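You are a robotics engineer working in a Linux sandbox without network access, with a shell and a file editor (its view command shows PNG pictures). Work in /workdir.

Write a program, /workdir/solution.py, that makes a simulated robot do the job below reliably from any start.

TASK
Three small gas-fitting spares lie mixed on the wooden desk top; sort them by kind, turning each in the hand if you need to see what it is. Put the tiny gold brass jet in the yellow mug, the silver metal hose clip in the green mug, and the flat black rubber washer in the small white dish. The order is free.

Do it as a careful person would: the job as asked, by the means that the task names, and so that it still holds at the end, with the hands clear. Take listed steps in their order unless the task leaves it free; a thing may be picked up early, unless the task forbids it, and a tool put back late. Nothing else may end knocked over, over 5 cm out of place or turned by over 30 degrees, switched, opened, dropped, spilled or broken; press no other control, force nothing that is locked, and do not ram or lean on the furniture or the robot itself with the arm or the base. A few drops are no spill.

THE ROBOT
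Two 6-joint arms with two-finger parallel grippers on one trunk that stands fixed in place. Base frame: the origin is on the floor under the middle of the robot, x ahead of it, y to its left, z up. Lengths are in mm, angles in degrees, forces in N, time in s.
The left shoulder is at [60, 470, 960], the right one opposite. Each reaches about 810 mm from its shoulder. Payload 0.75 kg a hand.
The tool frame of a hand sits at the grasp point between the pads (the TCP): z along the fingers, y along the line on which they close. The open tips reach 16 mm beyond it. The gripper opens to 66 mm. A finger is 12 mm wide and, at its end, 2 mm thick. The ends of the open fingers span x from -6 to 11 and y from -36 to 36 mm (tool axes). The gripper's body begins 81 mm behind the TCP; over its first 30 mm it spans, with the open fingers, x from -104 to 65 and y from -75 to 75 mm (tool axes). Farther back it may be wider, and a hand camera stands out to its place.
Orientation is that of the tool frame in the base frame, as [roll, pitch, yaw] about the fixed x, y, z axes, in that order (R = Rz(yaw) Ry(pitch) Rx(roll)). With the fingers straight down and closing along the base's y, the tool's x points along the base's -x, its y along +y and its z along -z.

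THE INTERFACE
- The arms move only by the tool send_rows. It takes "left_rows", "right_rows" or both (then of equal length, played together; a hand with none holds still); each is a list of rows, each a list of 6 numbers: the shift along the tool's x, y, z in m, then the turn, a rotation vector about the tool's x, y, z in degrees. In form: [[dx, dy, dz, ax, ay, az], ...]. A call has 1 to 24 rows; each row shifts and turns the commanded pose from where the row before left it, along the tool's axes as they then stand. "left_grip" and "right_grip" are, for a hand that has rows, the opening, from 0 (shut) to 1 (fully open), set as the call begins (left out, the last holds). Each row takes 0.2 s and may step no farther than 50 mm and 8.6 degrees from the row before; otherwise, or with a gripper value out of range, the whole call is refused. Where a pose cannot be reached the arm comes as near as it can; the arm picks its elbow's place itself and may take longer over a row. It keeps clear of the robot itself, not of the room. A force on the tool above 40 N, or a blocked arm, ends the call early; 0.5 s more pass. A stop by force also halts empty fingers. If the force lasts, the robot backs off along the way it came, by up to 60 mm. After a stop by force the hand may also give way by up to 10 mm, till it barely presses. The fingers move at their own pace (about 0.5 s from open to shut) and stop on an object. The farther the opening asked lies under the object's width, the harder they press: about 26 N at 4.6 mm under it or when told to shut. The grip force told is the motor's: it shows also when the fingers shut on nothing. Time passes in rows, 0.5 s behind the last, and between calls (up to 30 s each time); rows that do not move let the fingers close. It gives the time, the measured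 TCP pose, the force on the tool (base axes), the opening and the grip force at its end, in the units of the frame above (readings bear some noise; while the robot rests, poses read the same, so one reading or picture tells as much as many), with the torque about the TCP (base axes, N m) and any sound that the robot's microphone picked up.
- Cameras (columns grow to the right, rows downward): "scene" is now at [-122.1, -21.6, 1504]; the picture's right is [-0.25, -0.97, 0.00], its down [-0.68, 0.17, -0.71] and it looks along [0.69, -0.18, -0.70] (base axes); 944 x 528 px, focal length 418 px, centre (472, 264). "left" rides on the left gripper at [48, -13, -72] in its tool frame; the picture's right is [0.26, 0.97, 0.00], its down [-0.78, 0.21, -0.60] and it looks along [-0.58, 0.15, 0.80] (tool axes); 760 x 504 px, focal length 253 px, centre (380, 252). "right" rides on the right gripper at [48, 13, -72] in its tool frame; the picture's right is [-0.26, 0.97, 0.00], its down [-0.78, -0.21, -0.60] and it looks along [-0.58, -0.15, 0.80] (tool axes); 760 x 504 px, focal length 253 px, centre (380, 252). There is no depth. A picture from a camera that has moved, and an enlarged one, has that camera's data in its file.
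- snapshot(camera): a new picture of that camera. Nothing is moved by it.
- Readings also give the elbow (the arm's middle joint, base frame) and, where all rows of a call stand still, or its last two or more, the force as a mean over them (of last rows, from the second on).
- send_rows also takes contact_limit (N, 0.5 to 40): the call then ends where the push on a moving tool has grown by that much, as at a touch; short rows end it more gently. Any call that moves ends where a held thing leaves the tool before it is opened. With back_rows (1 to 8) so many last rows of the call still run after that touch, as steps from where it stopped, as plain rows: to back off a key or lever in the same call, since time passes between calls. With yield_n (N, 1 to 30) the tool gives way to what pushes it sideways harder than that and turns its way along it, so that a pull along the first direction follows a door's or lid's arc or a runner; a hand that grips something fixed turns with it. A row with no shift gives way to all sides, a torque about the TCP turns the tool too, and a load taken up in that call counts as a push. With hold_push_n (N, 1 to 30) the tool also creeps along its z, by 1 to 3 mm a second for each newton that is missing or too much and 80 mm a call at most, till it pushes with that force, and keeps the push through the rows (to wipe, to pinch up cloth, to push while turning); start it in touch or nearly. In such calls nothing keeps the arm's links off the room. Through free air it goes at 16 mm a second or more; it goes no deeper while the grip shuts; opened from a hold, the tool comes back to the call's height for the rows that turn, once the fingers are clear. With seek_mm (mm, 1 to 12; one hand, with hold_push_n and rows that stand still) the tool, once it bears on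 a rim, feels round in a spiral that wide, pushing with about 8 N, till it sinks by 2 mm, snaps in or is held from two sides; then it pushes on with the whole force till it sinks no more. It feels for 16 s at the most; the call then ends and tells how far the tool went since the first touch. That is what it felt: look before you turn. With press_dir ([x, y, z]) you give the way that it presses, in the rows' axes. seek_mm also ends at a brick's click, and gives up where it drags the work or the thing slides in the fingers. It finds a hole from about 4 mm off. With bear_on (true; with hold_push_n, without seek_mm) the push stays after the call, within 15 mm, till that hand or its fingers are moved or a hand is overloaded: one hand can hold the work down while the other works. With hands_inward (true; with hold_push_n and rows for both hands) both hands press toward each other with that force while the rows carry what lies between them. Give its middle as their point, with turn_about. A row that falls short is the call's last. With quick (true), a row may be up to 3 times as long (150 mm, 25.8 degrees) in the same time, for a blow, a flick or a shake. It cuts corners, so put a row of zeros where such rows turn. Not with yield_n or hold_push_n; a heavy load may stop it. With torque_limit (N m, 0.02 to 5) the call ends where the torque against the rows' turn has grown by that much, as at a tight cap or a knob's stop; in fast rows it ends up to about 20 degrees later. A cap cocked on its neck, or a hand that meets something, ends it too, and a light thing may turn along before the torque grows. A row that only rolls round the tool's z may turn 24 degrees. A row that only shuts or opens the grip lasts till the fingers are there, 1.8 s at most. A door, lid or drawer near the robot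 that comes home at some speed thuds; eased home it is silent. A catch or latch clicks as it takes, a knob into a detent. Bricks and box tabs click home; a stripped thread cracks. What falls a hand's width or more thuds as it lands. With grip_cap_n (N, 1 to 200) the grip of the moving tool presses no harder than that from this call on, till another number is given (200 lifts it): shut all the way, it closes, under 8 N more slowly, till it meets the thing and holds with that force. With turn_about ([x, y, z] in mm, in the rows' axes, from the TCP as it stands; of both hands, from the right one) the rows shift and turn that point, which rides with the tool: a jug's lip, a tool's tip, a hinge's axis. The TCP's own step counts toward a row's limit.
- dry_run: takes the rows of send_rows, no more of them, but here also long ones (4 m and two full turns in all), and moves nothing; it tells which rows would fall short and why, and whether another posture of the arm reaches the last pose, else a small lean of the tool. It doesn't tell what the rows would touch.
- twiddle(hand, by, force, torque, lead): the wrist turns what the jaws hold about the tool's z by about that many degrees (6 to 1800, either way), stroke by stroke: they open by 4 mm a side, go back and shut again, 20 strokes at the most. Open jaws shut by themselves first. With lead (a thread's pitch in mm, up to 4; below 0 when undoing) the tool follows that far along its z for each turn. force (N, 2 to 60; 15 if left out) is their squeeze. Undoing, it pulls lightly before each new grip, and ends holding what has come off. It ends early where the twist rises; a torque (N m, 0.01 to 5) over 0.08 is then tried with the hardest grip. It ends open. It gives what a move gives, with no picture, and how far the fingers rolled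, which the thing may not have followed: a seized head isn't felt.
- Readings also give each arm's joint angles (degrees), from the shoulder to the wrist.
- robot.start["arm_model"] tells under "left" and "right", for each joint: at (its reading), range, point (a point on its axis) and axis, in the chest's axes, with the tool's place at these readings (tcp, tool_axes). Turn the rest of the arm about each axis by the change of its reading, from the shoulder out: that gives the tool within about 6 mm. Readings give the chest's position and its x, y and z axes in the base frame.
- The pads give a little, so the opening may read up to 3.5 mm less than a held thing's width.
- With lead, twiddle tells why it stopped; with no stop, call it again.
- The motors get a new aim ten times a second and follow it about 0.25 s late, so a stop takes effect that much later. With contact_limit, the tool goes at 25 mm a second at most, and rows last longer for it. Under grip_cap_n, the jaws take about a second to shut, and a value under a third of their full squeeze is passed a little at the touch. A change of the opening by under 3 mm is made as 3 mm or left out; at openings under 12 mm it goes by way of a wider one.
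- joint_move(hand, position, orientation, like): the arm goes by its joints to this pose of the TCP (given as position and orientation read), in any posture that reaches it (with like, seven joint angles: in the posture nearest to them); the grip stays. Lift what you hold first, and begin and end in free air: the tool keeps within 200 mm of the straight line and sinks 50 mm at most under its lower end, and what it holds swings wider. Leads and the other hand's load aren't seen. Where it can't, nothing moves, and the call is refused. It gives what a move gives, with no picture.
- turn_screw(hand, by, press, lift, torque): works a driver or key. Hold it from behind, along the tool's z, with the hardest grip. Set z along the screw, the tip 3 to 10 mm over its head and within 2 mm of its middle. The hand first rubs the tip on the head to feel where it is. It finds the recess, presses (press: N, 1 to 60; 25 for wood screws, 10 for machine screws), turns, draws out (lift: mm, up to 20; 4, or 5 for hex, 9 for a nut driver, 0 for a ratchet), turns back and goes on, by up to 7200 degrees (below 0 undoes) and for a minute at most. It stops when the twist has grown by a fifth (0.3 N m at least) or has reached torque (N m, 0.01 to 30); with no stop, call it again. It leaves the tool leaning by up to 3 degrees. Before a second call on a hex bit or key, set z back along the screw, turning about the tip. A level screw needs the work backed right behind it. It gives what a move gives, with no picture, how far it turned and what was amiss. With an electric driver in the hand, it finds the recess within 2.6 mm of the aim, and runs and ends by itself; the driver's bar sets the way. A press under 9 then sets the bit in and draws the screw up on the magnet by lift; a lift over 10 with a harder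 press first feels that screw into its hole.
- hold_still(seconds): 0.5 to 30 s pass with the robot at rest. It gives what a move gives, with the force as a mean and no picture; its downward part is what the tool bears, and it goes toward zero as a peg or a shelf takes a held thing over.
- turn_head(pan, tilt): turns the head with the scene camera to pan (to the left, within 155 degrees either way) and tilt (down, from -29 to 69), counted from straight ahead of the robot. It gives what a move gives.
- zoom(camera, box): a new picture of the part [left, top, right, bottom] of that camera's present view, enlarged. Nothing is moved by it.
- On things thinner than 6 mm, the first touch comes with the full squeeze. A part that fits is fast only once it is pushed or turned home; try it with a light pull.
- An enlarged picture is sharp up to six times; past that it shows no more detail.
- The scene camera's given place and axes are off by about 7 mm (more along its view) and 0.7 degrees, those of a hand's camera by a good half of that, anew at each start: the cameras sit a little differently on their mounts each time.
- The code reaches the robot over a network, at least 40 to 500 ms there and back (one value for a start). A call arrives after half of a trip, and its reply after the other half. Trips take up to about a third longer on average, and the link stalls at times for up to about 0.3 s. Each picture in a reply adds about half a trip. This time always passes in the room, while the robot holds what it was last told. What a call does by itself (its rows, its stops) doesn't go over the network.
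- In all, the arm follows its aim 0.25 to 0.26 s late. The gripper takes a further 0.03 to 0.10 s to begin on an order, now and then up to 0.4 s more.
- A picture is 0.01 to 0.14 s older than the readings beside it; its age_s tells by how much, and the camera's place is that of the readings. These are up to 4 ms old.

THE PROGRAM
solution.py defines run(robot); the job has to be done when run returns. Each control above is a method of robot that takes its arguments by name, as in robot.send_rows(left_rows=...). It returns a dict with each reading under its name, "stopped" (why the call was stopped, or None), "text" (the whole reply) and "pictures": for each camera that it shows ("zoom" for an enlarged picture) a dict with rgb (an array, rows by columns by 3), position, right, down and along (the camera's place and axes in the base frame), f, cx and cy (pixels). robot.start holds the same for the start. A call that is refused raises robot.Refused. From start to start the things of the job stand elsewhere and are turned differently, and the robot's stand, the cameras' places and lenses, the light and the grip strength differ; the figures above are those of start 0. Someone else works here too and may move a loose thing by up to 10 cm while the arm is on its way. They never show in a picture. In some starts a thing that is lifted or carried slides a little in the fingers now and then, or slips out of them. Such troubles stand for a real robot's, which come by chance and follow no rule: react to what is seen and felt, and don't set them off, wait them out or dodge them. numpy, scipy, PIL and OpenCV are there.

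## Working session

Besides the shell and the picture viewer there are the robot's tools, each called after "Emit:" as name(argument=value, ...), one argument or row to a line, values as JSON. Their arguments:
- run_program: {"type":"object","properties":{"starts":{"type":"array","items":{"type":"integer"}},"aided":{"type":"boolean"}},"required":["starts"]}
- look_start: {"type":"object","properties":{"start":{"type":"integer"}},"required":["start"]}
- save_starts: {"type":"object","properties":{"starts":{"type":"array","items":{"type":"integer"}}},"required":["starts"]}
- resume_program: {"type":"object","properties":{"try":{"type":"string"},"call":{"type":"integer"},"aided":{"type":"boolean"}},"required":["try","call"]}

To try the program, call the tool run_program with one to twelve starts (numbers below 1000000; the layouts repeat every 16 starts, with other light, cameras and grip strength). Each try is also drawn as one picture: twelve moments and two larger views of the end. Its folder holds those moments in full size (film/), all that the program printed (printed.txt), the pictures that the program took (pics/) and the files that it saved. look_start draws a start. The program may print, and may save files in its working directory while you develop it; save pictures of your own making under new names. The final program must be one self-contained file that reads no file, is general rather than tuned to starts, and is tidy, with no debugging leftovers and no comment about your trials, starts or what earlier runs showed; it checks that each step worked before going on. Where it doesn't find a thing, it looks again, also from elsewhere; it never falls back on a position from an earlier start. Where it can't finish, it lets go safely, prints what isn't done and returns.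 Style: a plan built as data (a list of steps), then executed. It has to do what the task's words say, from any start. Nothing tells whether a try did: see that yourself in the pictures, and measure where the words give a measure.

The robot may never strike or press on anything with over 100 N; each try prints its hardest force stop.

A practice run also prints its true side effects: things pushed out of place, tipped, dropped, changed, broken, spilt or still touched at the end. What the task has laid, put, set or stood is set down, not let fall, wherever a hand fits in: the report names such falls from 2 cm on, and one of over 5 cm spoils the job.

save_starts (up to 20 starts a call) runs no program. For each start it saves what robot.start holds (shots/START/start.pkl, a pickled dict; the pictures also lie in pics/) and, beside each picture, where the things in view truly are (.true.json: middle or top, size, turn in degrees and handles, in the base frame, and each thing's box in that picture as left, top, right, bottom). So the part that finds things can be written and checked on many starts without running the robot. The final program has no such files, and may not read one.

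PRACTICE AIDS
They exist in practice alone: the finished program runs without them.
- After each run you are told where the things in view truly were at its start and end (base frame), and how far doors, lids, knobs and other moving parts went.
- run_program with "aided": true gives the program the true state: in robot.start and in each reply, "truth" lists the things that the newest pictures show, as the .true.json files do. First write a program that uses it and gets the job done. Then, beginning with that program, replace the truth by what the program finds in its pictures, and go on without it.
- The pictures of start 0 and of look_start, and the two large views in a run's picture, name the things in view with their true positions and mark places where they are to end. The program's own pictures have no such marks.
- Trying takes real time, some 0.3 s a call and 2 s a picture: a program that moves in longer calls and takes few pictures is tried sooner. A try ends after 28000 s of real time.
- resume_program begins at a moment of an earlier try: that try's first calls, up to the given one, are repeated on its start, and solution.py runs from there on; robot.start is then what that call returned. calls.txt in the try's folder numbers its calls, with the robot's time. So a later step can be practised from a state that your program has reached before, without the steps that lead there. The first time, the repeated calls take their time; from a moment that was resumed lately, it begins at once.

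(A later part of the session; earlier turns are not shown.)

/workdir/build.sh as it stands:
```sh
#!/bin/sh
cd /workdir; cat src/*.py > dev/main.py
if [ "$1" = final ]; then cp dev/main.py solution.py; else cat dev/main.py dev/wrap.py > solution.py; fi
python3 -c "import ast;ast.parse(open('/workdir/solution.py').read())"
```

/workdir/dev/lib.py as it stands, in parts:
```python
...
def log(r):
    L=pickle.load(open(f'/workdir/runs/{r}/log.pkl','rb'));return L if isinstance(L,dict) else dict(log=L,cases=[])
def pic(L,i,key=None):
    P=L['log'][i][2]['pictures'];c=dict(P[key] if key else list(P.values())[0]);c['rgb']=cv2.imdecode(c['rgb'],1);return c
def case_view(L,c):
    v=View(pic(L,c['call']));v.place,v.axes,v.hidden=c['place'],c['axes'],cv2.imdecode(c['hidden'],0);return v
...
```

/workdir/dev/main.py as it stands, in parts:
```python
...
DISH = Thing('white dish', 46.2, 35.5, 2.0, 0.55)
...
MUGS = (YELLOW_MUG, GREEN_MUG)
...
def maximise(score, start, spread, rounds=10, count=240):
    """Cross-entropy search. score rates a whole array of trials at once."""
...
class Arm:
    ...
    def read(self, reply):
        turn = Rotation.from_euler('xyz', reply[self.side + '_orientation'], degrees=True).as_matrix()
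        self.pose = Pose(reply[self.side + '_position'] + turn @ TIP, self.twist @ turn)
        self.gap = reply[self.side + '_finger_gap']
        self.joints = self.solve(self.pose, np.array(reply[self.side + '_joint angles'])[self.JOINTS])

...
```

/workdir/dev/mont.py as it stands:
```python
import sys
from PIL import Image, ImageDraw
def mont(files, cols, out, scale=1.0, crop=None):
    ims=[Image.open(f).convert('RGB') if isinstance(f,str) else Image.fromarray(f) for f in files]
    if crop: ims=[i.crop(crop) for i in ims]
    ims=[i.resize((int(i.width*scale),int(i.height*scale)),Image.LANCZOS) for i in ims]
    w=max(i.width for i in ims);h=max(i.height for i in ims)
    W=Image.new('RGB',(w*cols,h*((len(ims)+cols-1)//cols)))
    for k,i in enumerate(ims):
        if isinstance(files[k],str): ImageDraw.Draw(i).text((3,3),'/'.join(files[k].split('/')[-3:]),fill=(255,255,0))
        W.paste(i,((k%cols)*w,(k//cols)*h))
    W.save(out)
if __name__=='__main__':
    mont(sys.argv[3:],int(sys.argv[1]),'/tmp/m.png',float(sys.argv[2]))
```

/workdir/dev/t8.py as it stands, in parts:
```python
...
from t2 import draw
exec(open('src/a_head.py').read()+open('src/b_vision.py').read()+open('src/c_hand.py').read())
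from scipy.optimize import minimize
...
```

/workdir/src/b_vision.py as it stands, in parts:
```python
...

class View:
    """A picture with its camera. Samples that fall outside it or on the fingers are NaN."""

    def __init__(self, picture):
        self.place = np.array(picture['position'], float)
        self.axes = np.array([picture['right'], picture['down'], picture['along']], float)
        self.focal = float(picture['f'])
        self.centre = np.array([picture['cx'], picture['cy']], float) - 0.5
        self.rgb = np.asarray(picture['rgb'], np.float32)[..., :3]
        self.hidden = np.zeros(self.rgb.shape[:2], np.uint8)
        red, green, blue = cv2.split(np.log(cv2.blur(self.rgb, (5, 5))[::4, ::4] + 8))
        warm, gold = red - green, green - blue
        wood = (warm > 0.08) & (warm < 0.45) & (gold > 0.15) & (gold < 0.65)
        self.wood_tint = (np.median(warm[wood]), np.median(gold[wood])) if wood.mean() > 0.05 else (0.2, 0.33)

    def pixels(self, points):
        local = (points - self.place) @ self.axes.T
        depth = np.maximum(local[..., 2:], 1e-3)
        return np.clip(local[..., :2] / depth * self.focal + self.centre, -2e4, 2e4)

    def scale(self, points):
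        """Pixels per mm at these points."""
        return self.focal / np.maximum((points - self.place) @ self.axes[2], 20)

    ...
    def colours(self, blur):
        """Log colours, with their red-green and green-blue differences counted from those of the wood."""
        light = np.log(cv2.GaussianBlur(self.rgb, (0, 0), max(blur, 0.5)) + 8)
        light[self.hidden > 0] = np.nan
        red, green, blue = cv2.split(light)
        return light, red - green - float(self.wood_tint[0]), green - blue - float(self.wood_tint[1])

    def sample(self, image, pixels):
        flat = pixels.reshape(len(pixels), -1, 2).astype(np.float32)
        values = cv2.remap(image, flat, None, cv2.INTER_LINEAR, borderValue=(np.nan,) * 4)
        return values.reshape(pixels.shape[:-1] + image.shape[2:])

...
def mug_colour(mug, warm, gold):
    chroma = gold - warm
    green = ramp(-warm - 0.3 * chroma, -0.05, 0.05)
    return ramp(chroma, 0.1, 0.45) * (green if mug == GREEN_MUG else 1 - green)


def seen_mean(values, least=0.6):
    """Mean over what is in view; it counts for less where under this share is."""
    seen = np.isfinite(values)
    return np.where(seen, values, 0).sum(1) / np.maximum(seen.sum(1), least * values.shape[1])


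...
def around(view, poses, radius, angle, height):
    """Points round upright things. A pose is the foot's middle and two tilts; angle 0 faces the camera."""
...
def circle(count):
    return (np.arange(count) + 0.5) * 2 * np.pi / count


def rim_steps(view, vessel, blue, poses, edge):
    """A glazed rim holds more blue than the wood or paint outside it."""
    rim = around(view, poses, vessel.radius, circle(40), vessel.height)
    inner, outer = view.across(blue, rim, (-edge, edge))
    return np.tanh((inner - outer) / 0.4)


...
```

```bash
cd /workdir; cat dev/sm.sh; cat dev/lib.py; cat dev/cs.py; dev/sm.sh 020_start102 | head -70
```

```text
#!/bin/sh
# short summary of a run's notes
grep -E "==|!!|GRASP|RELEASE|STOPPED|heard|measure|search" runs/$1/notes.txt | awk '/^==/{printf "\n%s %s(%s):",$2,$4,$6; next} /search/{gsub(/[\[\]]/,"");printf " %s %s",$3,$NF; next} {printf " {%s}",$0}' | sed 's/  */ /g'
import sys,pickle,time,glob; sys.path.insert(0,'/workdir/dev')
from mont import mont
exec(open('/workdir/dev/main.py').read())
np.set_printoptions(precision=1,suppress=True,linewidth=170)
THINGS={t.name:t for t in MATCHERS}
def log(r):
    L=pickle.load(open(f'/workdir/runs/{r}/log.pkl','rb'));return L if isinstance(L,dict) else dict(log=L,cases=[])
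def pic(L,i,key=None):
    P=L['log'][i][2]['pictures'];c=dict(P[key] if key else list(P.values())[0]);c['rgb']=cv2.imdecode(c['rgb'],1);return c
def case_view(L,c):
    v=View(pic(L,c['call']));v.place,v.axes,v.hidden=c['place'],c['axes'],cv2.imdecode(c['hidden'],0);return v
def draw(im,v,th,place,axis=UP,col=(255,0,255)):
    pose=np.r_[place,np.degrees(axis[:2])][None]
    for h in ((0,th.height) if th!=DISH else (th.height,)):
        for p in v.pixels(around(v,pose,th.radius,circle(48),h))[0]: cv2.circle(im,tuple((p+.5).astype(int).tolist()),1,col,-1)
from lib import *
L=log(sys.argv[1]);ims=[]
for i in map(int,sys.argv[4:]):
    cs=[c for c in L['cases'] if c['call']==i];v=case_view(L,cs[-1]);im=np.clip(255*(v.rgb/255)**0.7,0,255).astype(np.uint8)
    cv2.drawContours(im,cv2.findContours(v.hidden,cv2.RETR_LIST,cv2.CHAIN_APPROX_NONE)[0],-1,(0,255,255),1)
    for c in cs:
        if c['found'] is not None: draw(im,v,THINGS[c['thing']],c['found'])
    cv2.putText(im,'%d %.2f'%(i,cs[-1]['match']),(5,30),0,1,(255,255,0),2);ims.append(im)
mont(ims,int(sys.argv[2]),'/tmp/m.png',float(sys.argv[3]))

free_hands washer(0):
locate washer(4): dish 0.95 mug 0.78 mug 0.79 washer 0.95 jet 0.73 clip 0.67 washer 0.00 { GRASP left swivel 0 lean 9 knee 60 clear 29.7 handles [180, 180]}
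approach washer(7): washer 0.95 washer 0.92 washer 0.93 washer 0.93 washer 0.93 washer 0.92
land washer(18): washer 0.92 washer 0.91
grip washer(34):
carry washer(36): dish 0.74 mug 0.78 mug 0.80 { RELEASE lean 22 entry [-2.3 1.9 43.5] deep [-2.3 1.9 5.5]} dish 0.17 dish 0.35 mug 0.76 mug 0.80 { RELEASE lean 22 entry [-2.3 1.9 43.5] deep [-2.3 1.9 5.5]} dish 0.18 dish 0.35 mug 0.76 mug 0.80 { RELEASE lean 22 entry [-2.3 1.9 43.5] deep [-2.3 1.9 5.5]} dish 0.18 dish 0.35 mug 0.76 mug 0.80 { RELEASE lean 22 entry [-2.3 1.9 43.5] deep [-2.3 1.9 5.5]} dish 0.16 {!! SETBACK the white dish is not where it was}
free_hands jet(52):
locate jet(64): dish 0.95 mug 0.79 mug 0.79 washer 0.95 jet 0.73 clip 0.68 washer 0.00 { GRASP right swivel -30 lean 27 knee 10 clear 20.0 handles [180, 180]}
approach jet(65): jet 0.72 jet 0.76 jet 0.73 jet 0.74 jet 0.79 jet 0.76
land jet(77): jet 0.81 jet 0.80
grip jet(96):
carry jet(97): dish 0.60 mug 0.18 mug 0.70 { RELEASE lean 40 entry [-16.2 -13. 109. ] deep [ 0.8 0.7 83. ]} mug 0.43 { measure yellow mug [597.3 -44.9 804.3] [-2.3 0.9] 0.69}
put jet(100):
confirm jet(105):
free_hands clip(106):
locate clip(108): dish 0.95 mug 0.78 mug 0.80 washer 0.95 jet 0.14 clip 0.69 washer 0.00 { GRASP right swivel -15 lean 9 knee 60 clear 21.4 handles [180, 180]}
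approach clip(109): clip 0.69 washer 0.00 clip 0.76 washer 0.54 clip 0.79 washer 0.22 clip 0.79 washer 0.06 clip 0.79 washer 0.22 clip 0.80 washer 0.32
land clip(122): clip 0.76 washer 0.05 clip 0.77 washer 0.06
grip clip(139):
carry clip(140): dish 0.95 mug 0.80 mug 0.20 { RELEASE lean 25 entry [ -8.2 -4.8 109. ] deep [ 5.4 3.2 75. ]} mug 0.64 { measure green mug [ 597.7 -155.3 802.6] [-1.6 -2.5] 0.73}
put clip(143):
confirm clip(150):
inspect -(151): dish 0.94 mug 0.78 mug 0.80 washer 0.95 jet 0.14 clip 0.49
free_hands washer(154):
locate washer(154): dish 0.95 mug 0.78 mug 0.79 washer 0.95 jet 0.15 clip 0.46 { GRASP left swivel 0 lean 9 knee 60 clear 48.8 handles [180, 180]}
approach washer(155): washer 0.95 washer 0.92 washer 0.92 washer 0.93 washer 0.93 washer 0.92
land washer(166): washer 0.91 washer 0.91
grip washer(182):
carry washer(184): dish 0.37 mug 0.76 mug 0.79 { RELEASE lean 23 entry [-2.3 1.9 43.5] deep [-2.3 1.9 5.5]} dish 0.19 dish 0.40 mug 0.76 mug 0.80 { RELEASE lean 23 entry [-2.3 1.9 43.5] deep [-2.3 1.9 5.5]} dish 0.19 dish 0.44 mug 0.77 mug 0.79 { RELEASE lean 23 entry [-2.3 1.9 43.5] deep [-2.3 1.9 5.5]} dish 0.19 dish 0.45 mug 0.76 mug 0.80 { RELEASE lean 23 entry [-2.3 1.9 43.5] deep [-2.3 1.9 5.5]} dish 0.16 {!! SETBACK the white dish is not where it was}
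inspect -(200): dish 0.95 mug 0.79 mug 0.80 washer 0.95 jet 0.14 clip 0.39
free_hands washer(213):
locate washer(213): dish 0.94 mug 0.78 mug 0.79 washer 0.95 jet 0.14 clip 0.51 { GRASP left swivel -15 lean 9 knee 60 clear 40.6 handles [180, 180]}
approach washer(214): washer 0.95 washer 0.92 washer 0.92 washer 0.93 washer 0.92 washer 0.93
land washer(225): washer 0.94 washer 0.94
grip washer(243):
carry washer(245): dish 0.44 mug 0.75 mug 0.79 { RELEASE lean 22 entry [-2.3 1.9 43.5] deep [-2.3 1.9 5.5]} dish 0.17 dish 0.45 mug 0.75 mug 0.80 { RELEASE lean 22 entry [-2.3 1.9 43.5] deep [-2.3 1.9 5.5]} dish 0.16 dish 0.37 mug 0.77 mug 0.80 { RELEASE lean 22 entry [-2.3 1.9 43.5] deep [-2.3 1.9 5.5]} dish 0.17 dish 0.42 mug 0.76 mug 0.79 { RELEASE lean 22 entry [-2.3 1.9 43.5] deep [-2.3 1.9 5.5]} dish 0.17 {!! SETBACK the white dish is not where it was}
inspect -(261): dish 0.95 mug 0.78 mug 0.79 washer 0.95 jet 0.15 clip 0.40
free_hands washer(274):
locate washer(274): dish 0.95 mug 0.79 mug 0.80 washer 0.95 jet 0.19 clip 0.45 { GRASP left swivel 15 lean 9 knee 60 clear 48.2 handles [180, 180]}
approach washer(275): washer 0.95 washer 0.92 washer 0.93 washer 0.93 washer 0.95 washer 0.95
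land washer(286): washer 0.95
grip washer(294):
carry washer(296): dish 0.35 mug 0.77 mug 0.80 { RELEASE lean 22 entry [-2.3 1.9 43.5] deep [-2.3 1.9 5.5]} dish 0.15 dish 0.35 mug 0.76 mug 0.80 { RELEASE lean 22 entry [-2.3 1.9 43.5] deep [-2.3 1.9 5.5]} dish 0.15 dish 0.38 mug 0.76 mug 0.80 { RELEASE lean 22 entry [-2.3 1.9 43.5] deep [-2.3 1.9 5.5]} dish 0.16 dish 0.39 mug 0.76 mug 0.80 { RELEASE lean 22 entry [-2.3 1.9 43.5] deep [-2.3 1.9 5.5]} dish 0.15 {!! SETBACK the white dish is not where it was}
inspect -(312): dish 0.95 mug 0.78 mug 0.80 washer 0.95 jet 0.20 clip 0.43
free_hands washer(325):
locate washer(325): dish 0.95 mug 0.79 mug 0.79 washer 0.95 jet 0.15 clip 0.45 { GRASP left swivel -30 lean 9 knee 60 clear 43.1 handles [180, 180]}
approach washer(326): washer 0.95 washer 0.91 washer 0.92 washer 0.92 washer 0.92 washer 0.94
land washer(337): washer 0.95 washer 0.94
grip washer(352):
carry washer(354): dish 0.48 mug 0.68 mug 0.79 { RELEASE lean 23 entry [-2.3 1.9 43.5] deep [-2.3 1.9 5.5]} dish 0.20 dish 0.50 mug 0.47 mug 0.80 { RELEASE lean 23 entry [-2.3 1.9 43.5] deep [-2.3 1.9 5.5]} dish 0.22 dish 0.48 mug 0.47 mug 0.79 { RELEASE lean 23 entry [-2.3 1.9 43.5] deep [-2.3 1.9 5.5]} dish 0.19 dish 0.51 mug 0.47 mug 0.79 { RELEASE lean 23 entry [-2.3 1.9 43.5] deep [-2.3 1.9 5.5]} dish 0.23 {!! SETBACK the white dish is not where it was}
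inspect -(370): dish 0.95 mug 0.78 mug 0.80 washer 0.95 jet 0.15 clip 0.45
free_hands washer(382):
locate washer(382): dish 0.95 mug 0.78 mug 0.80 washer 0.95 jet 0.14 clip 0.50 { GRASP left swivel 0 lean 9 knee 60 clear 41.1 handles [180, 180]}
approach washer(383): washer 0.95 washer 0.92 washer 0.92 washer 0.93 washer 0.92 washer 0.91
land washer(394): washer 0.90 washer 0.90
grip washer(413):
carry washer(415): dish 0.51 mug 0.42 mug 0.79 { RELEASE lean 22 entry [-2.3 1.9 43.5] deep [-2.3 1.9 5.5]} dish 0.18 dish 0.49 mug 0.76 mug 0.79 { RELEASE lean 22 entry [-2.3 1.9 43.5] deep [-2.3 1.9 5.5]} dish 0.21 dish 0.42 mug 0.75 mug 0.79 { RELEASE lean 22 entry [-2.3 1.9 43.5] deep [-2.3 1.9 5.5]} dish 0.18 dish 0.42 mug 0.76 mug 0.80 { RELEASE lean 22 entry [-2.3 1.9 43.5] deep [-2.3 1.9 5.5]} dish 0.18 {!! SETBACK the white dish is not where it was}
inspect -(431): dish 0.95 mug 0.78 mug 0.79 washer 0.95 jet 0.15 clip 0.45
free_hands washer(445):
locate washer(445): dish 0.94 mug 0.78 mug 0.80 washer 0.95 jet 0.15 clip 0.46 { GRASP left swivel 30 lean 9 knee 60 clear 49.8 handles [180, 180]}
approach washer(446): washer 0.95 washer 0.92 washer 0.93 washer 0.94 washer 0.93 washer 0.93
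land washer(457): washer 0.93 washer 0.93
grip washer(475):
carry washer(477): dish 0.37 mug 0.78 mug 0.79 { RELEASE lean 22 entry [-2.3 1.9 43.5] deep [-2.3 1.9 5.5]} dish 0.19 dish 0.45 mug 0.76 mug 0.79 { RELEASE lean 22 entry [-2.3 1.9 43.5] deep [-2.3 1.9 5.5]} dish 0.16 dish 0.47 mug 0.48 mug 0.80 { RELEASE lean 22 entry [-2.3 1.9 43.5] deep [-2.3 1.9 5.5]} dish 0.19 dish 0.43 mug 0.76 mug 0.80 { RELEASE lean 22 entry [-2.3 1.9 43.5] deep [-2.3 1.9 5.5]} dish 0.20 {!! SETBACK the white dish is not where it was}
inspect -(493): dish 0.95 mug 0.78 mug 0.80 washer 0.95 jet 0.15 clip 0.50
free_hands washer(506):
locate washer(506): dish 0.94 mug 0.78 mug 0.79 washer 0.95 jet 0.13 clip 0.50 { GRASP left swivel -15 lean 9 knee 60 clear 43.0 handles [180, 180]}
approach washer(507): washer 0.95 washer 0.91 washer 0.92 washer 0.92 washer 0.91 washer 0.92
land washer(518): washer 0.93 washer 0.93 washer 0.93
```

```bash
cd /workdir; grep -n "pic call" runs/020_start102/notes.txt | sed -n 9,20p; sed -n '/== carry rubber washer call 36/,/SETBACK/p' runs/020_start102/notes.txt | head -30
```

```text
50:  [pic call 25 zoom]
62:  [pic call 34 zoom]
67:  [pic call 37 zoom]
74:  [pic call 39 snapshot]
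78:  [pic call 41 zoom]
85:  [pic call 43 snapshot]
89:  [pic call 45 zoom]
96:  [pic call 47 snapshot]
100:  [pic call 49 zoom]
107:  [pic call 51 snapshot]
128:  [pic call 65 zoom]
139:  [pic call 67 zoom]
== carry rubber washer call 36 t 52.8
  [pic call 37 zoom]
  search white dish [560.9  66.2 804.3] 0.74
  search yellow mug [589.5 -37.2 804.3] 0.78
  search green mug [ 598.7 -158.9  804.3] 0.80
  RELEASE lean 22 entry [-2.3  1.9 43.5] deep [-2.3  1.9  5.5]
  PATH 443,124,14 443,124,52 447,122,52 451,119,52 456,117,52 460,115,52 464,112,52 469,110,52 484,103,52 498,96,52 513,89,52 528,82,52 543,75,52 558,68,53
  move#38 l to [558.   68.3 853.8] d [115.  -56.3  49.8] off [-0.3  1.8 -1.4] rot [ 0.4  0.2 -0.1] gap 21.1 F [-23.1  18.1  -1.3] lag [-0.05 -0.18 -1.28 -0.07  0.16  0.4 ]
  [pic call 39 snapshot]
  search white dish [659.6  32.6 804.3] 0.17
  PATH 557,70,52 557,70,52 536,73,52 516,77,52 495,81,52 474,84,52 453,88,52 433,92,52 433,92,52 433,92,52 433,92,52 433,92,52 433,92,52 433,92,52
  move#40 l to [433.2  92.3 818.3] d [-124.5   22.3  -34.1] off [0.2 0.6 0.9] rot [ 0.1 -0.   0.1] gap 21.1 F [ 3.9 -3.2  5.7] lag [ 0.16 -0.06 -0.08  0.16 -0.3  -0.16]
  [pic call 41 zoom]
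  search white dish [510.9 189.2 804.3] 0.35
  search yellow mug [589.5 -37.4 804.3] 0.76
  search green mug [ 598.6 -159.   804.3] 0.80
  RELEASE lean 22 entry [-2.3  1.9 43.5] deep [-2.3  1.9  5.5]
  PATH 433,92,19 433,92,52 448,89,52 463,86,52 478,83,52 493,80,52 508,77,52 523,74,52 529,73,52 534,72,52 540,71,52 546,70,52 552,69,52 558,68,53
  move#42 l to [558.   68.3 853.8] d [124.6 -24.6  34.6] off [-1.3 -1.  -3.9] rot [ 0.4  0.4 -0. ] gap 21.1 F [-15.   12.    0.6] lag [-0.31 -0.78 -0.59 -0.02 -0.11  0.03]
  [pic call 43 snapshot]
  search white dish [661.6  29.7 804.3] 0.18
  PATH 556,67,49 556,67,52 536,71,52 515,75,52 494,79,52 474,83,52 453,88,52 433,92,52 433,92,52 433,92,52 433,92,52 433,92,52 433,92,52 433,92,52
  move#44 l to [433.2  92.3 818.3] d [-123.6   25.1  -31.6] off [ 0.6  0.1 -1.7] rot [ 0.1 -0.   0.3] gap 21.1 F [ 3.9 -3.3  5.4] lag [ 0.14 -0.39 -0.    0.19 -0.02 -0.38]
  [pic call 45 zoom]
  search white dish [ 511.9 -268.8  804.3] 0.35
  search yellow mug [589.6 -37.2 804.3] 0.76
  search green mug [ 598.7 -158.9  804.3] 0.80
  RELEASE lean 22 entry [-2.3  1.9 43.5] deep [-2.3  1.9  5.5]
  PATH 433,92,16 433,92,52 448,89,52 463,86,52 478,83,52 493,80,52 508,77,52 523,74,52 529,73,52 534,72,52 540,71,52 546,70,52 552,69,52 558,68,53
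  move#46 l to [558.   68.3 853.8] d [124.2 -24.1  37.2] off [-2.1 -1.  -2.1] rot [0.5 0.2 0. ] gap 21.1 F [-23.7  17.1  -1.8] lag [-0.44 -0.39 -1.    0.27  0.02 -0.24]
```

```bash
cd /workdir/dev; python3 cs.py 020_start102 2 0.9 37 39 41 43
```

```text
(no output)
```

View /tmp/m.png

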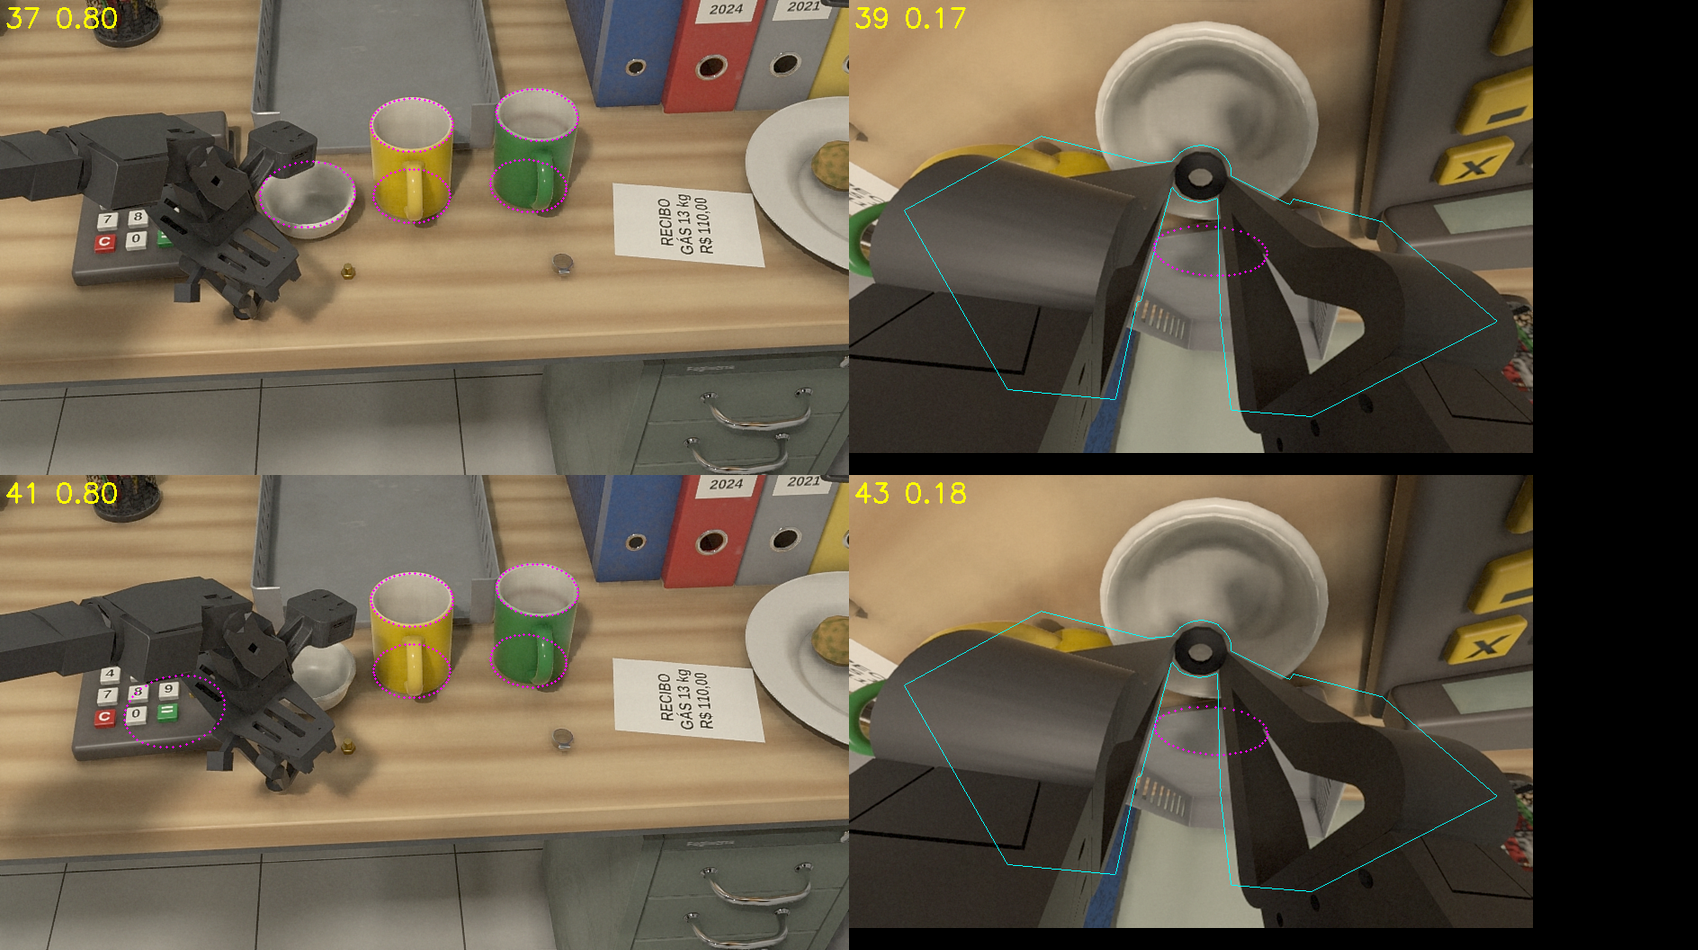

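```bash
cd /workdir/dev; cat > d1.py <<'EOF'
from lib import *
import os
def terms(v,place):
    dish=DISH;edge=2.0;scale=float(v.scale(place))
    light, warm, gold = v.colours(0.35 * edge * scale)
    blue = light[..., 2].copy()
    sc=lambda P: seen_mean(rim_steps(v,dish,blue,P,edge))
    b,m=maximise(lambda s: sc(np.r_[place,0,0]+np.pad(s,((0,0),(0,2)))),[0,0,0],[5,5,4])
    P=(np.r_[place+b,0,0])[None]
    inside = v.pixels(around(v, P, dish.radius * np.tile([0.4, 0.8], 12), circle(24), dish.height))
    below = v.pixels(around(v, P, dish.radius, np.linspace(-0.8, 0.8, 7), dish.height / 3))
    paint = sum(mug_colour(mug, warm, gold) for mug in MUGS)
    return b,m,np.nanmedian(v.sample(warm,inside)),np.nanmedian(v.sample(gold,inside)),seen_mean(v.sample(paint,below),0.1)[0],v.wood_tint
for r in sys.argv[1:]:
    L=log(r);n=0
    for c in L['cases']:
        if c['thing']=='white dish' and L['log'][c['call']][0]=='snapshot' and L['log'][c['call']][1]['camera']!='scene':
            v=case_view(L,c);place=(c['low']+c['high'])/2
            if c['high'][0]-c['low'][0]>260: continue
            prev=[k for k in L['cases'] if k['thing']=='white dish' and k['call']<c['call'] and k['match']>.7]
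            b,m,w,g,p,t=terms(v,np.r_[prev[-1]['found'][:2],place[2]])
            print(r,c['call'],'%.2f'%c['match'],b,'rim %.2f warm %.2f gold %.2f paint %.2f tint %.2f %.2f'%(m,w,g,p,*t));n+=1
            if n>1:break
EOF
python3 d1.py $(ls ../runs | grep -E "^(01[5-9]|020)_start" ) 2>&1 | tail -60
```

```text
015_start10 42 0.97 [ 5.6 10.1 -2.2] rim 0.97 warm -0.14 gold -0.19 paint 0.00 tint 0.19 0.32
015_start13 30 0.81 [-2.7 17.2 -0.2] rim 0.81 warm -0.16 gold -0.21 paint 0.00 tint 0.16 0.25
015_start4 39 0.73 [  5.3 -11.6  -6.5] rim 0.47 warm -0.14 gold -0.20 paint 0.00 tint 0.16 0.30
015_start5 34 0.93 [-17.6  14.3   4.3] rim 0.66 warm -0.15 gold -0.20 paint 0.00 tint 0.18 0.36
015_start7 42 0.94 [-5.7 -2.2  2.8] rim 0.97 warm -0.15 gold -0.21 paint 0.00 tint 0.12 0.28
015_start8 47 0.77 [-14.8  -4.8  14.9] rim 0.24 warm -0.01 gold -0.01 paint 0.00 tint 0.21 0.34
015_start8 50 0.80 [-0.7  1.3  0.3] rim 0.86 warm -0.14 gold -0.19 paint 0.00 tint 0.20 0.34
017_start13 30 0.94 [ 0.9  0.3 -1.5] rim 0.94 warm -0.17 gold -0.21 paint 0.00 tint 0.19 0.26
018_start14 55 0.96 [-8.5 -6.7  0.4] rim 0.96 warm -0.14 gold -0.19 paint 0.00 tint 0.18 0.33
018_start22 59 0.87 [0.1 3.9 3.1] rim 0.98 warm -0.15 gold -0.22 paint 0.00 tint 0.20 0.32
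019_start25 63 0.72 [-26.5 -26.5 -10.2] rim 0.36 warm 0.04 gold 0.03 paint 0.00 tint 0.16 0.38
019_start25 66 0.93 [ 0.3 -0.9  0.9] rim 0.94 warm -0.16 gold -0.22 paint 0.00 tint 0.17 0.38
019_start30 54 0.69 [-33.    4.2   5.7] rim 0.31 warm -0.00 gold -0.00 paint 0.00 tint 0.16 0.37
019_start30 57 0.90 [-9.9 -7.9 -8.6] rim 0.37 warm 0.01 gold -0.01 paint 0.00 tint 0.13 0.31
020_start101 31 0.91 [ 2.3 10.1  2.6] rim 0.95 warm -0.16 gold -0.21 paint 0.00 tint 0.14 0.33
020_start102 39 0.17 [-1.4  2.   3.3] rim 0.97 warm -0.06 gold -0.02 paint 0.01 tint 0.16 0.21
020_start102 43 0.18 [-1.6  2.2  3.2] rim 0.97 warm -0.07 gold -0.02 paint 0.00 tint 0.16 0.22
020_start103 33 0.95 [-12.8   1.2   2.2] rim 0.97 warm -0.16 gold -0.21 paint 0.00 tint 0.18 0.35
020_start104 40 0.95 [-4.7 -1.3 15.2] rim 0.40 warm -0.14 gold -0.20 paint 0.00 tint 0.18 0.36
020_start105 206 0.97 [ 5.4 15.1  1. ] rim 0.97 warm -0.15 gold -0.21 paint 0.00 tint 0.18 0.30
020_start106 33 0.97 [10.2 10.2 -1.9] rim 0.98 warm -0.15 gold -0.22 paint 0.00 tint 0.11 0.25
020_start107 39 0.91 [ 7.9 -5.7  2. ] rim 0.25 warm -0.15 gold -0.21 paint 0.00 tint 0.13 0.22
020_start108 32 0.94 [ 6.6 -7.8  2. ] rim 0.95 warm -0.18 gold -0.23 paint 0.00 tint 0.16 0.27
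020_start109 31 0.76 [-0.6 -0.1 -0.3] rim 0.75 warm -0.15 gold -0.20 paint 0.00 tint 0.18 0.34
020_start110 34 0.92 [-0.4  3.4  0.6] rim 0.92 warm -0.15 gold -0.21 paint 0.00 tint 0.16 0.28
020_start111 34 0.69 [-3.1 -0.6  0.4] rim 0.79 warm -0.09 gold -0.07 paint 0.00 tint 0.21 0.25
020_start112 31 0.95 [ 4.  12.3  8.9] rim 0.32 warm -0.15 gold -0.21 paint 0.00 tint 0.20 0.35
```

```bash
cd /workdir/dev; cat > t1.py <<'EOF'
from lib import *
ims=[]
for a in sys.argv[1:]:
    r,i=a.split(':');L=log(r);p=pic(L,int(i));rgb=np.asarray(p['rgb'],np.float32)
    red, green, blue = cv2.split(np.log(cv2.blur(rgb, (5, 5))[::4, ::4] + 8))
    w,g=(red-green).ravel(),(green-blue).ravel()
    H=np.histogram2d(g,w,bins=100,range=[[-.2,.8],[-.3,.7]])[0]
    im=cv2.resize(np.clip(np.log1p(H)*45,0,255).astype(np.uint8),(504,504),interpolation=cv2.INTER_NEAREST);im=cv2.cvtColor(im,8)
    t=View(p).wood_tint;cv2.circle(im,(int((t[0]+.3)*504),int((t[1]+.2)*504)),5,(255,0,0),2)
    cv2.rectangle(im,(int(.38*504),int(.35*504)),(int(.75*504),int(.85*504)),(0,255,0),1)
    ims.append(np.hstack([cv2.resize(p['rgb'],(760,504)),im]))
mont(ims,2,'/tmp/m.png',0.7)
EOF
python3 t1.py 020_start102:39 020_start102:25 020_start102:37 020_start111:34 020_start101:31 020_start107:39
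```

```text
(no output)
```

View /tmp/m.png

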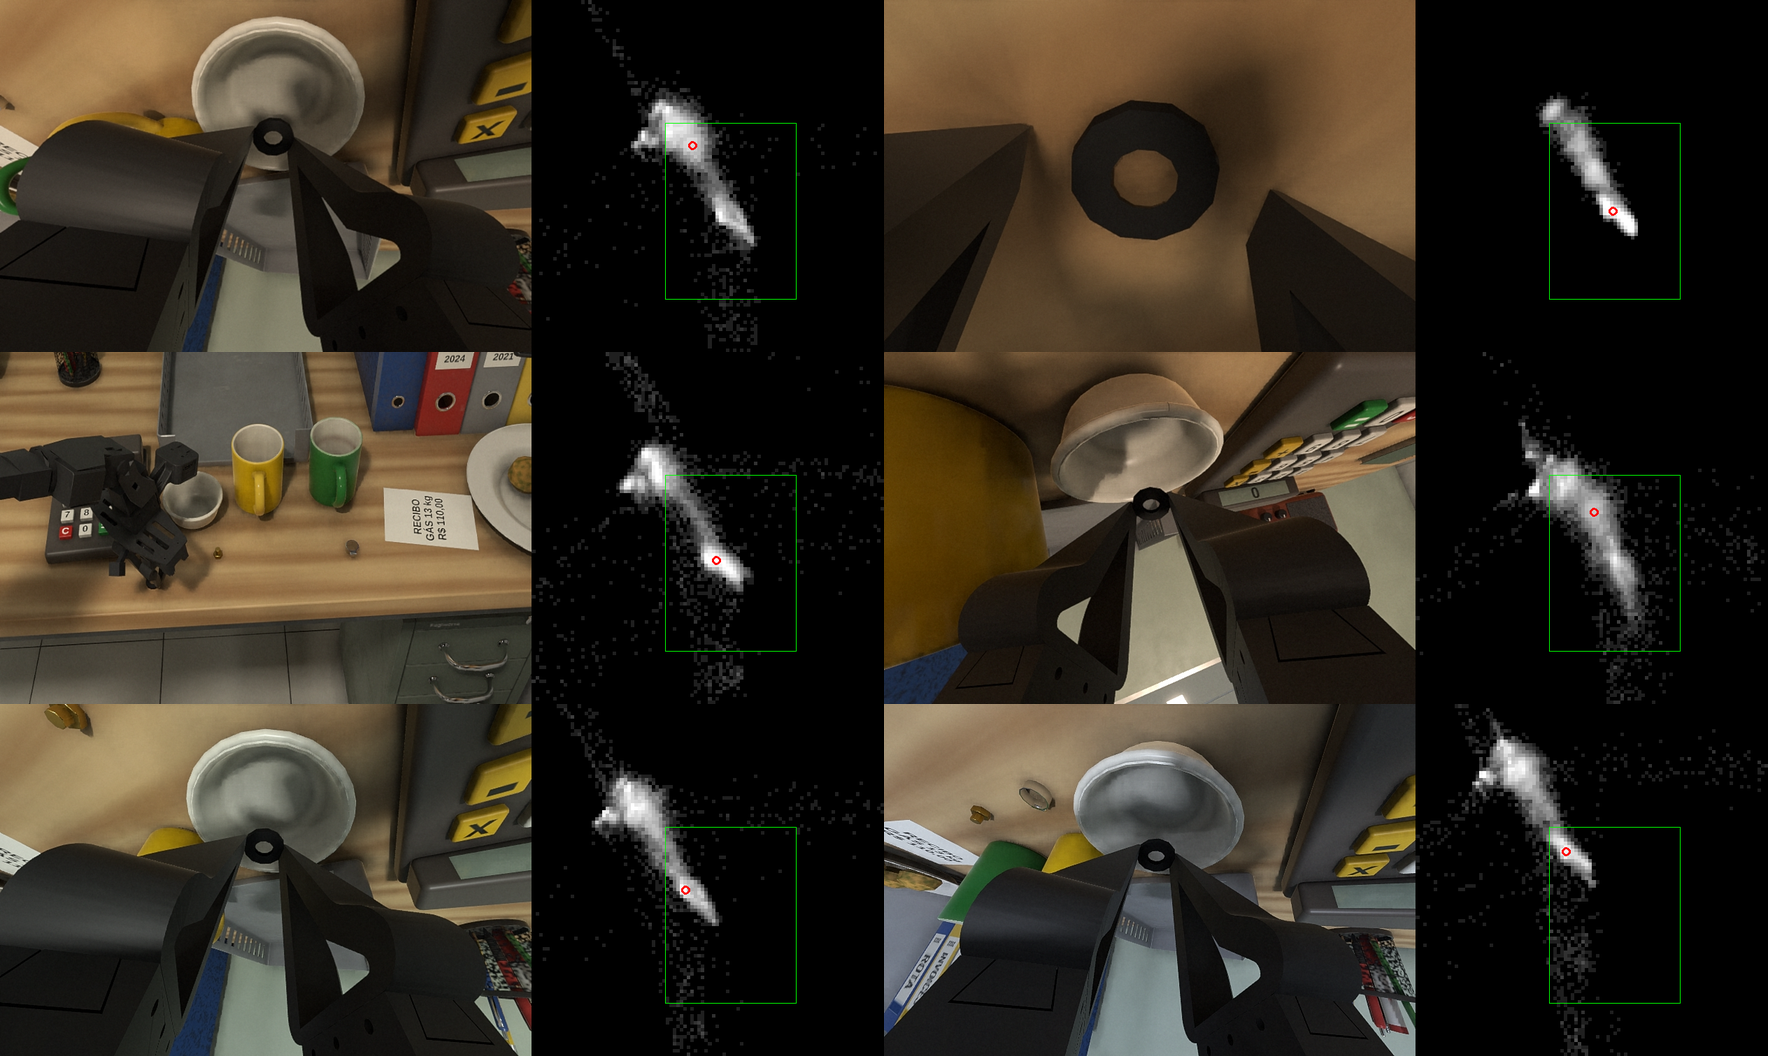

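```bash
cd /workdir/dev; cat > t2.py <<'EOF'
from lib import *
import os
def tint(rgb):
    red, green, blue = cv2.split(np.log(cv2.blur(np.asarray(rgb,np.float32), (5, 5))[::4, ::4] + 8))
    warm, gold = red - green, green - blue
    brown = 0.55 * warm + 0.83 * gold
    line = (np.abs(0.83 * warm - 0.55 * gold + 0.03) < 0.1) & (brown<0.85)
    wood = line & (brown > np.percentile(brown[line], 96) - 0.17)
    return np.median(warm[wood]), np.median(gold[wood]), wood.mean()
from multiprocessing import Pool
def job(r):
    L=log(r);out=[]
    for cam in ('scene','left','right'):
        s=tint(pic(L,0,cam)['rgb']);T=[];O=[]
        for i,(n,k,rep) in enumerate(L['log'][:200]):
            if n in('zoom','snapshot') and k['camera']==cam:
                p=pic(L,i)
                T.append((i,*tint(p['rgb'])));O.append(View(p).wood_tint)
        if T:
            T=np.array(T);O=np.array(O);m=np.median(T[:,1:3],0);d=np.abs(T[:,1:3]-m).max(1);w=np.argmax(d)
            out.append('%s %s start %.2f %.2f (%.2f) | med %.2f %.2f | worst#%d %.2f %.2f (%.2f) | old worst %.2f'%(r,cam[0],*s,*m,*T[w],np.abs(O-m).max()))
    return out
if __name__=='__main__':
    for o in Pool(8).map(job,sys.argv[1:]): print('\n'.join(o))
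EOF
nproc; python3 t2.py $(ls ../runs | grep -E "^(015|020)_start" ) 2>&1 | tail -90
```

```text
2
015_start10 s start 0.19 0.33 (0.06) | med 0.20 0.34 | worst#6 0.20 0.33 (0.08) | old worst 0.00
015_start10 l start 0.21 0.34 (0.13) | med 0.21 0.34 | worst#42 0.20 0.35 (0.22) | old worst 0.02
015_start10 r start 0.19 0.32 (0.12) | med 0.20 0.32 | worst#78 0.18 0.30 (0.18) | old worst 0.03
015_start13 s start 0.16 0.26 (0.09) | med 0.17 0.26 | worst#6 0.16 0.26 (0.10) | old worst 0.00
015_start13 r start 0.17 0.26 (0.12) | med 0.16 0.26 | worst#99 0.17 0.24 (0.77) | old worst 0.02
015_start4 s start 0.19 0.32 (0.08) | med 0.19 0.33 | worst#6 0.19 0.33 (0.10) | old worst 0.01
015_start4 l start 0.17 0.30 (0.12) | med 0.19 0.31 | worst#39 0.16 0.30 (0.23) | old worst 0.03
015_start4 r start 0.18 0.30 (0.14) | med 0.18 0.30 | worst#124 0.15 0.26 (0.16) | old worst 0.04
015_start5 s start 0.19 0.37 (0.09) | med 0.20 0.38 | worst#78 0.20 0.38 (0.36) | old worst 0.01
015_start5 l start 0.19 0.37 (0.12) | med 0.19 0.37 | worst#34 0.19 0.39 (0.24) | old worst 0.02
015_start5 r start 0.17 0.36 (0.11) | med 0.17 0.36 | worst#68 0.15 0.31 (0.85) | old worst 0.05
015_start7 s start 0.15 0.27 (0.09) | med 0.16 0.28 | worst#6 0.15 0.28 (0.10) | old worst 0.00
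015_start7 l start 0.13 0.28 (0.13) | med 0.12 0.28 | worst#10 0.15 0.29 (0.64) | old worst 0.02
015_start7 r start 0.18 0.30 (0.10) | med 0.18 0.30 | worst#81 0.16 0.28 (0.18) | old worst 0.02
015_start8 s start 0.21 0.35 (0.11) | med 0.22 0.36 | worst#6 0.21 0.36 (0.10) | old worst 0.01
015_start8 l start 0.22 0.36 (0.12) | med 0.22 0.36 | worst#10 0.23 0.37 (0.64) | old worst 0.02
015_start8 r start 0.19 0.37 (0.13) | med 0.19 0.38 | worst#87 0.17 0.35 (0.18) | old worst 0.09
020_start101 s start 0.15 0.30 (0.07) | med 0.16 0.31 | worst#6 0.16 0.31 (0.08) | old worst 0.00
020_start101 l start 0.15 0.33 (0.12) | med 0.14 0.33 | worst#10 0.15 0.33 (0.64) | old worst 0.01
020_start101 r start 0.19 0.32 (0.12) | med 0.19 0.32 | worst#64 0.16 0.30 (0.16) | old worst 0.03
020_start102 s start 0.22 0.39 (0.08) | med 0.23 0.40 | worst#6 0.22 0.39 (0.09) | old worst 0.01
020_start102 l start 0.26 0.41 (0.11) | med 0.27 0.41 | worst#191 0.24 0.41 (0.24) | old worst 0.20
020_start102 r start 0.23 0.39 (0.12) | med 0.23 0.40 | worst#100 0.18 0.35 (0.17) | old worst 0.16
020_start103 s start 0.14 0.31 (0.08) | med 0.15 0.32 | worst#6 0.15 0.31 (0.10) | old worst 0.00
020_start103 l start 0.18 0.35 (0.13) | med 0.18 0.35 | worst#10 0.19 0.34 (0.61) | old worst 0.01
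020_start103 r start 0.08 0.27 (0.08) | med 0.08 0.27 | worst#75 0.04 0.23 (0.14) | old worst 0.12
020_start104 s start 0.20 0.40 (0.08) | med 0.21 0.41 | worst#6 0.21 0.40 (0.09) | old worst 0.01
020_start104 l start 0.20 0.37 (0.12) | med 0.20 0.37 | worst#10 0.21 0.38 (0.64) | old worst 0.02
020_start104 r start 0.21 0.37 (0.11) | med 0.21 0.37 | worst#71 0.18 0.35 (0.19) | old worst 0.05
020_start105 s start 0.19 0.31 (0.09) | med 0.19 0.31 | worst#6 0.18 0.31 (0.07) | old worst 0.01
020_start105 l start 0.19 0.30 (0.13) | med 0.20 0.30 | worst#191 0.20 0.29 (0.72) | old worst 0.02
020_start105 r start 0.21 0.32 (0.13) | med 0.21 0.32 | worst#160 0.19 0.29 (0.20) | old worst 0.03
020_start106 s start 0.12 0.26 (0.08) | med 0.13 0.27 | worst#6 0.13 0.26 (0.08) | old worst 0.00
020_start106 l start 0.11 0.24 (0.13) | med 0.12 0.25 | worst#33 0.10 0.24 (0.25) | old worst 0.01
020_start106 r start 0.15 0.28 (0.12) | med 0.16 0.28 | worst#74 0.13 0.25 (0.15) | old worst 0.02
020_start107 s start 0.17 0.25 (0.09) | med 0.18 0.26 | worst#6 0.17 0.26 (0.11) | old worst 0.01
020_start107 l start 0.13 0.22 (0.10) | med 0.16 0.23 | worst#45 0.13 0.20 (0.53) | old worst 0.03
020_start107 r start 0.22 0.28 (0.09) | med 0.22 0.29 | worst#74 0.17 0.23 (0.14) | old worst 0.04
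020_start108 s start 0.15 0.26 (0.07) | med 0.16 0.27 | worst#95 0.15 0.26 (0.36) | old worst 0.01
020_start108 l start 0.14 0.26 (0.13) | med 0.15 0.26 | worst#32 0.15 0.26 (0.29) | old worst 0.01
020_start108 r start 0.16 0.27 (0.12) | med 0.16 0.27 | worst#61 0.15 0.23 (0.90) | old worst 0.03
020_start109 s start 0.22 0.38 (0.07) | med 0.23 0.38 | worst#6 0.23 0.38 (0.08) | old worst 0.01
020_start109 r start 0.19 0.35 (0.11) | med 0.19 0.36 | worst#97 0.19 0.33 (0.80) | old worst 0.03
020_start110 s start 0.19 0.29 (0.09) | med 0.19 0.30 | worst#6 0.19 0.29 (0.11) | old worst 0.00
020_start110 l start 0.17 0.30 (0.09) | med 0.19 0.30 | worst#40 0.15 0.27 (0.37) | old worst 0.03
020_start110 r start 0.21 0.30 (0.09) | med 0.21 0.31 | worst#67 0.17 0.27 (0.17) | old worst 0.04
020_start111 s start 0.19 0.35 (0.10) | med 0.20 0.36 | worst#6 0.20 0.35 (0.12) | old worst 0.01
020_start111 r start 0.28 0.40 (0.14) | med 0.28 0.40 | worst#40 0.26 0.39 (0.55) | old worst 0.18
020_start112 s start 0.22 0.38 (0.11) | med 0.22 0.39 | worst#6 0.22 0.38 (0.11) | old worst 0.01
020_start112 l start 0.21 0.36 (0.13) | med 0.22 0.36 | worst#37 0.21 0.35 (0.44) | old worst 0.02
020_start112 r start 0.21 0.35 (0.13) | med 0.20 0.35 | worst#59 0.20 0.33 (0.72) | old worst 0.02
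```

```bash
cd /workdir; python3 - <<'EOF'
p='src/b_vision.py';s=open(p).read()
old=s[s.index("        red, green, blue = cv2.split(np.log(cv2.blur(self.rgb, (5, 5))"):s.index("    def pixels(self, points):")]
s=s.replace(old,"        self.wood_tint = wood_tint(self.rgb)\n\n")
s=s.replace('''class View:
''','''def wood_tint(rgb):
    """The wood's red-green and green-blue differences. Under any colour cast it is the brownest large area."""
    red, green, blue = cv2.split(np.log(cv2.blur(rgb, (5, 5))[::4, ::4] + 8))
    warm, gold = red - green, green - blue
    brown = 0.55 * warm + 0.83 * gold
    brown[(np.abs(0.83 * warm - 0.55 * gold + 0.03) > 0.12) | (brown > 0.85)] = -1
    wood = brown > np.percentile(brown, 96) - 0.17
    return np.median(warm[wood]), np.median(gold[wood])


class View:
''')
open(p,'w').write(s)
EOF
./build.sh; cd dev; cat > t3.py <<'EOF'
from lib import *
from multiprocessing import Pool
def job(r):
    L=log(r);out=[]
    for cam in ('scene','left','right'):
        T=[]
        for i,(n,k,rep) in enumerate(L['log'][:260]):
            if n in('zoom','snapshot') and k['camera']==cam: T.append((i,*View(pic(L,i)).wood_tint))
        if T:
            T=np.array(T);m=np.median(T[:,1:3],0);d=np.abs(T[:,1:3]-m).max(1);w=np.argmax(d)
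            if d[w]>0.035: out.append('%s %s med %.2f %.2f | worst#%d %.2f %.2f'%(r,cam[0],*m,*T[w]))
    return out
if __name__=='__main__':
    for o in Pool(2).map(job,sys.argv[1:]):
        if o: print('\n'.join(o))
EOF
python3 t3.py $(ls ../runs | grep -E "^(01[4-9]|020)_start" ) 2>&1 | tail -40; python3 d1.py 020_start102 020_start111
```

```text
015_start4 r med 0.18 0.30 | worst#124 0.15 0.26
015_start5 r med 0.17 0.36 | worst#68 0.15 0.31
018_start22 r med 0.15 0.30 | worst#15 0.10 0.26
019_start30 r med 0.18 0.35 | worst#90 0.17 0.32
020_start102 r med 0.23 0.40 | worst#100 0.18 0.35
020_start103 r med 0.08 0.27 | worst#75 0.03 0.23
020_start107 r med 0.22 0.28 | worst#74 0.17 0.20
020_start108 r med 0.16 0.27 | worst#61 0.15 0.23
020_start110 r med 0.21 0.31 | worst#67 0.17 0.27
020_start102 39 0.17 [-1.4  2.   3.3] rim 0.97 warm -0.15 gold -0.22 paint 0.00 tint 0.24 0.41
020_start102 43 0.18 [-1.6  2.2  3.2] rim 0.97 warm -0.16 gold -0.22 paint 0.00 tint 0.25 0.41
020_start111 34 0.69 [-3.1 -0.6  0.4] rim 0.79 warm -0.15 gold -0.21 paint 0.00 tint 0.26 0.39
```

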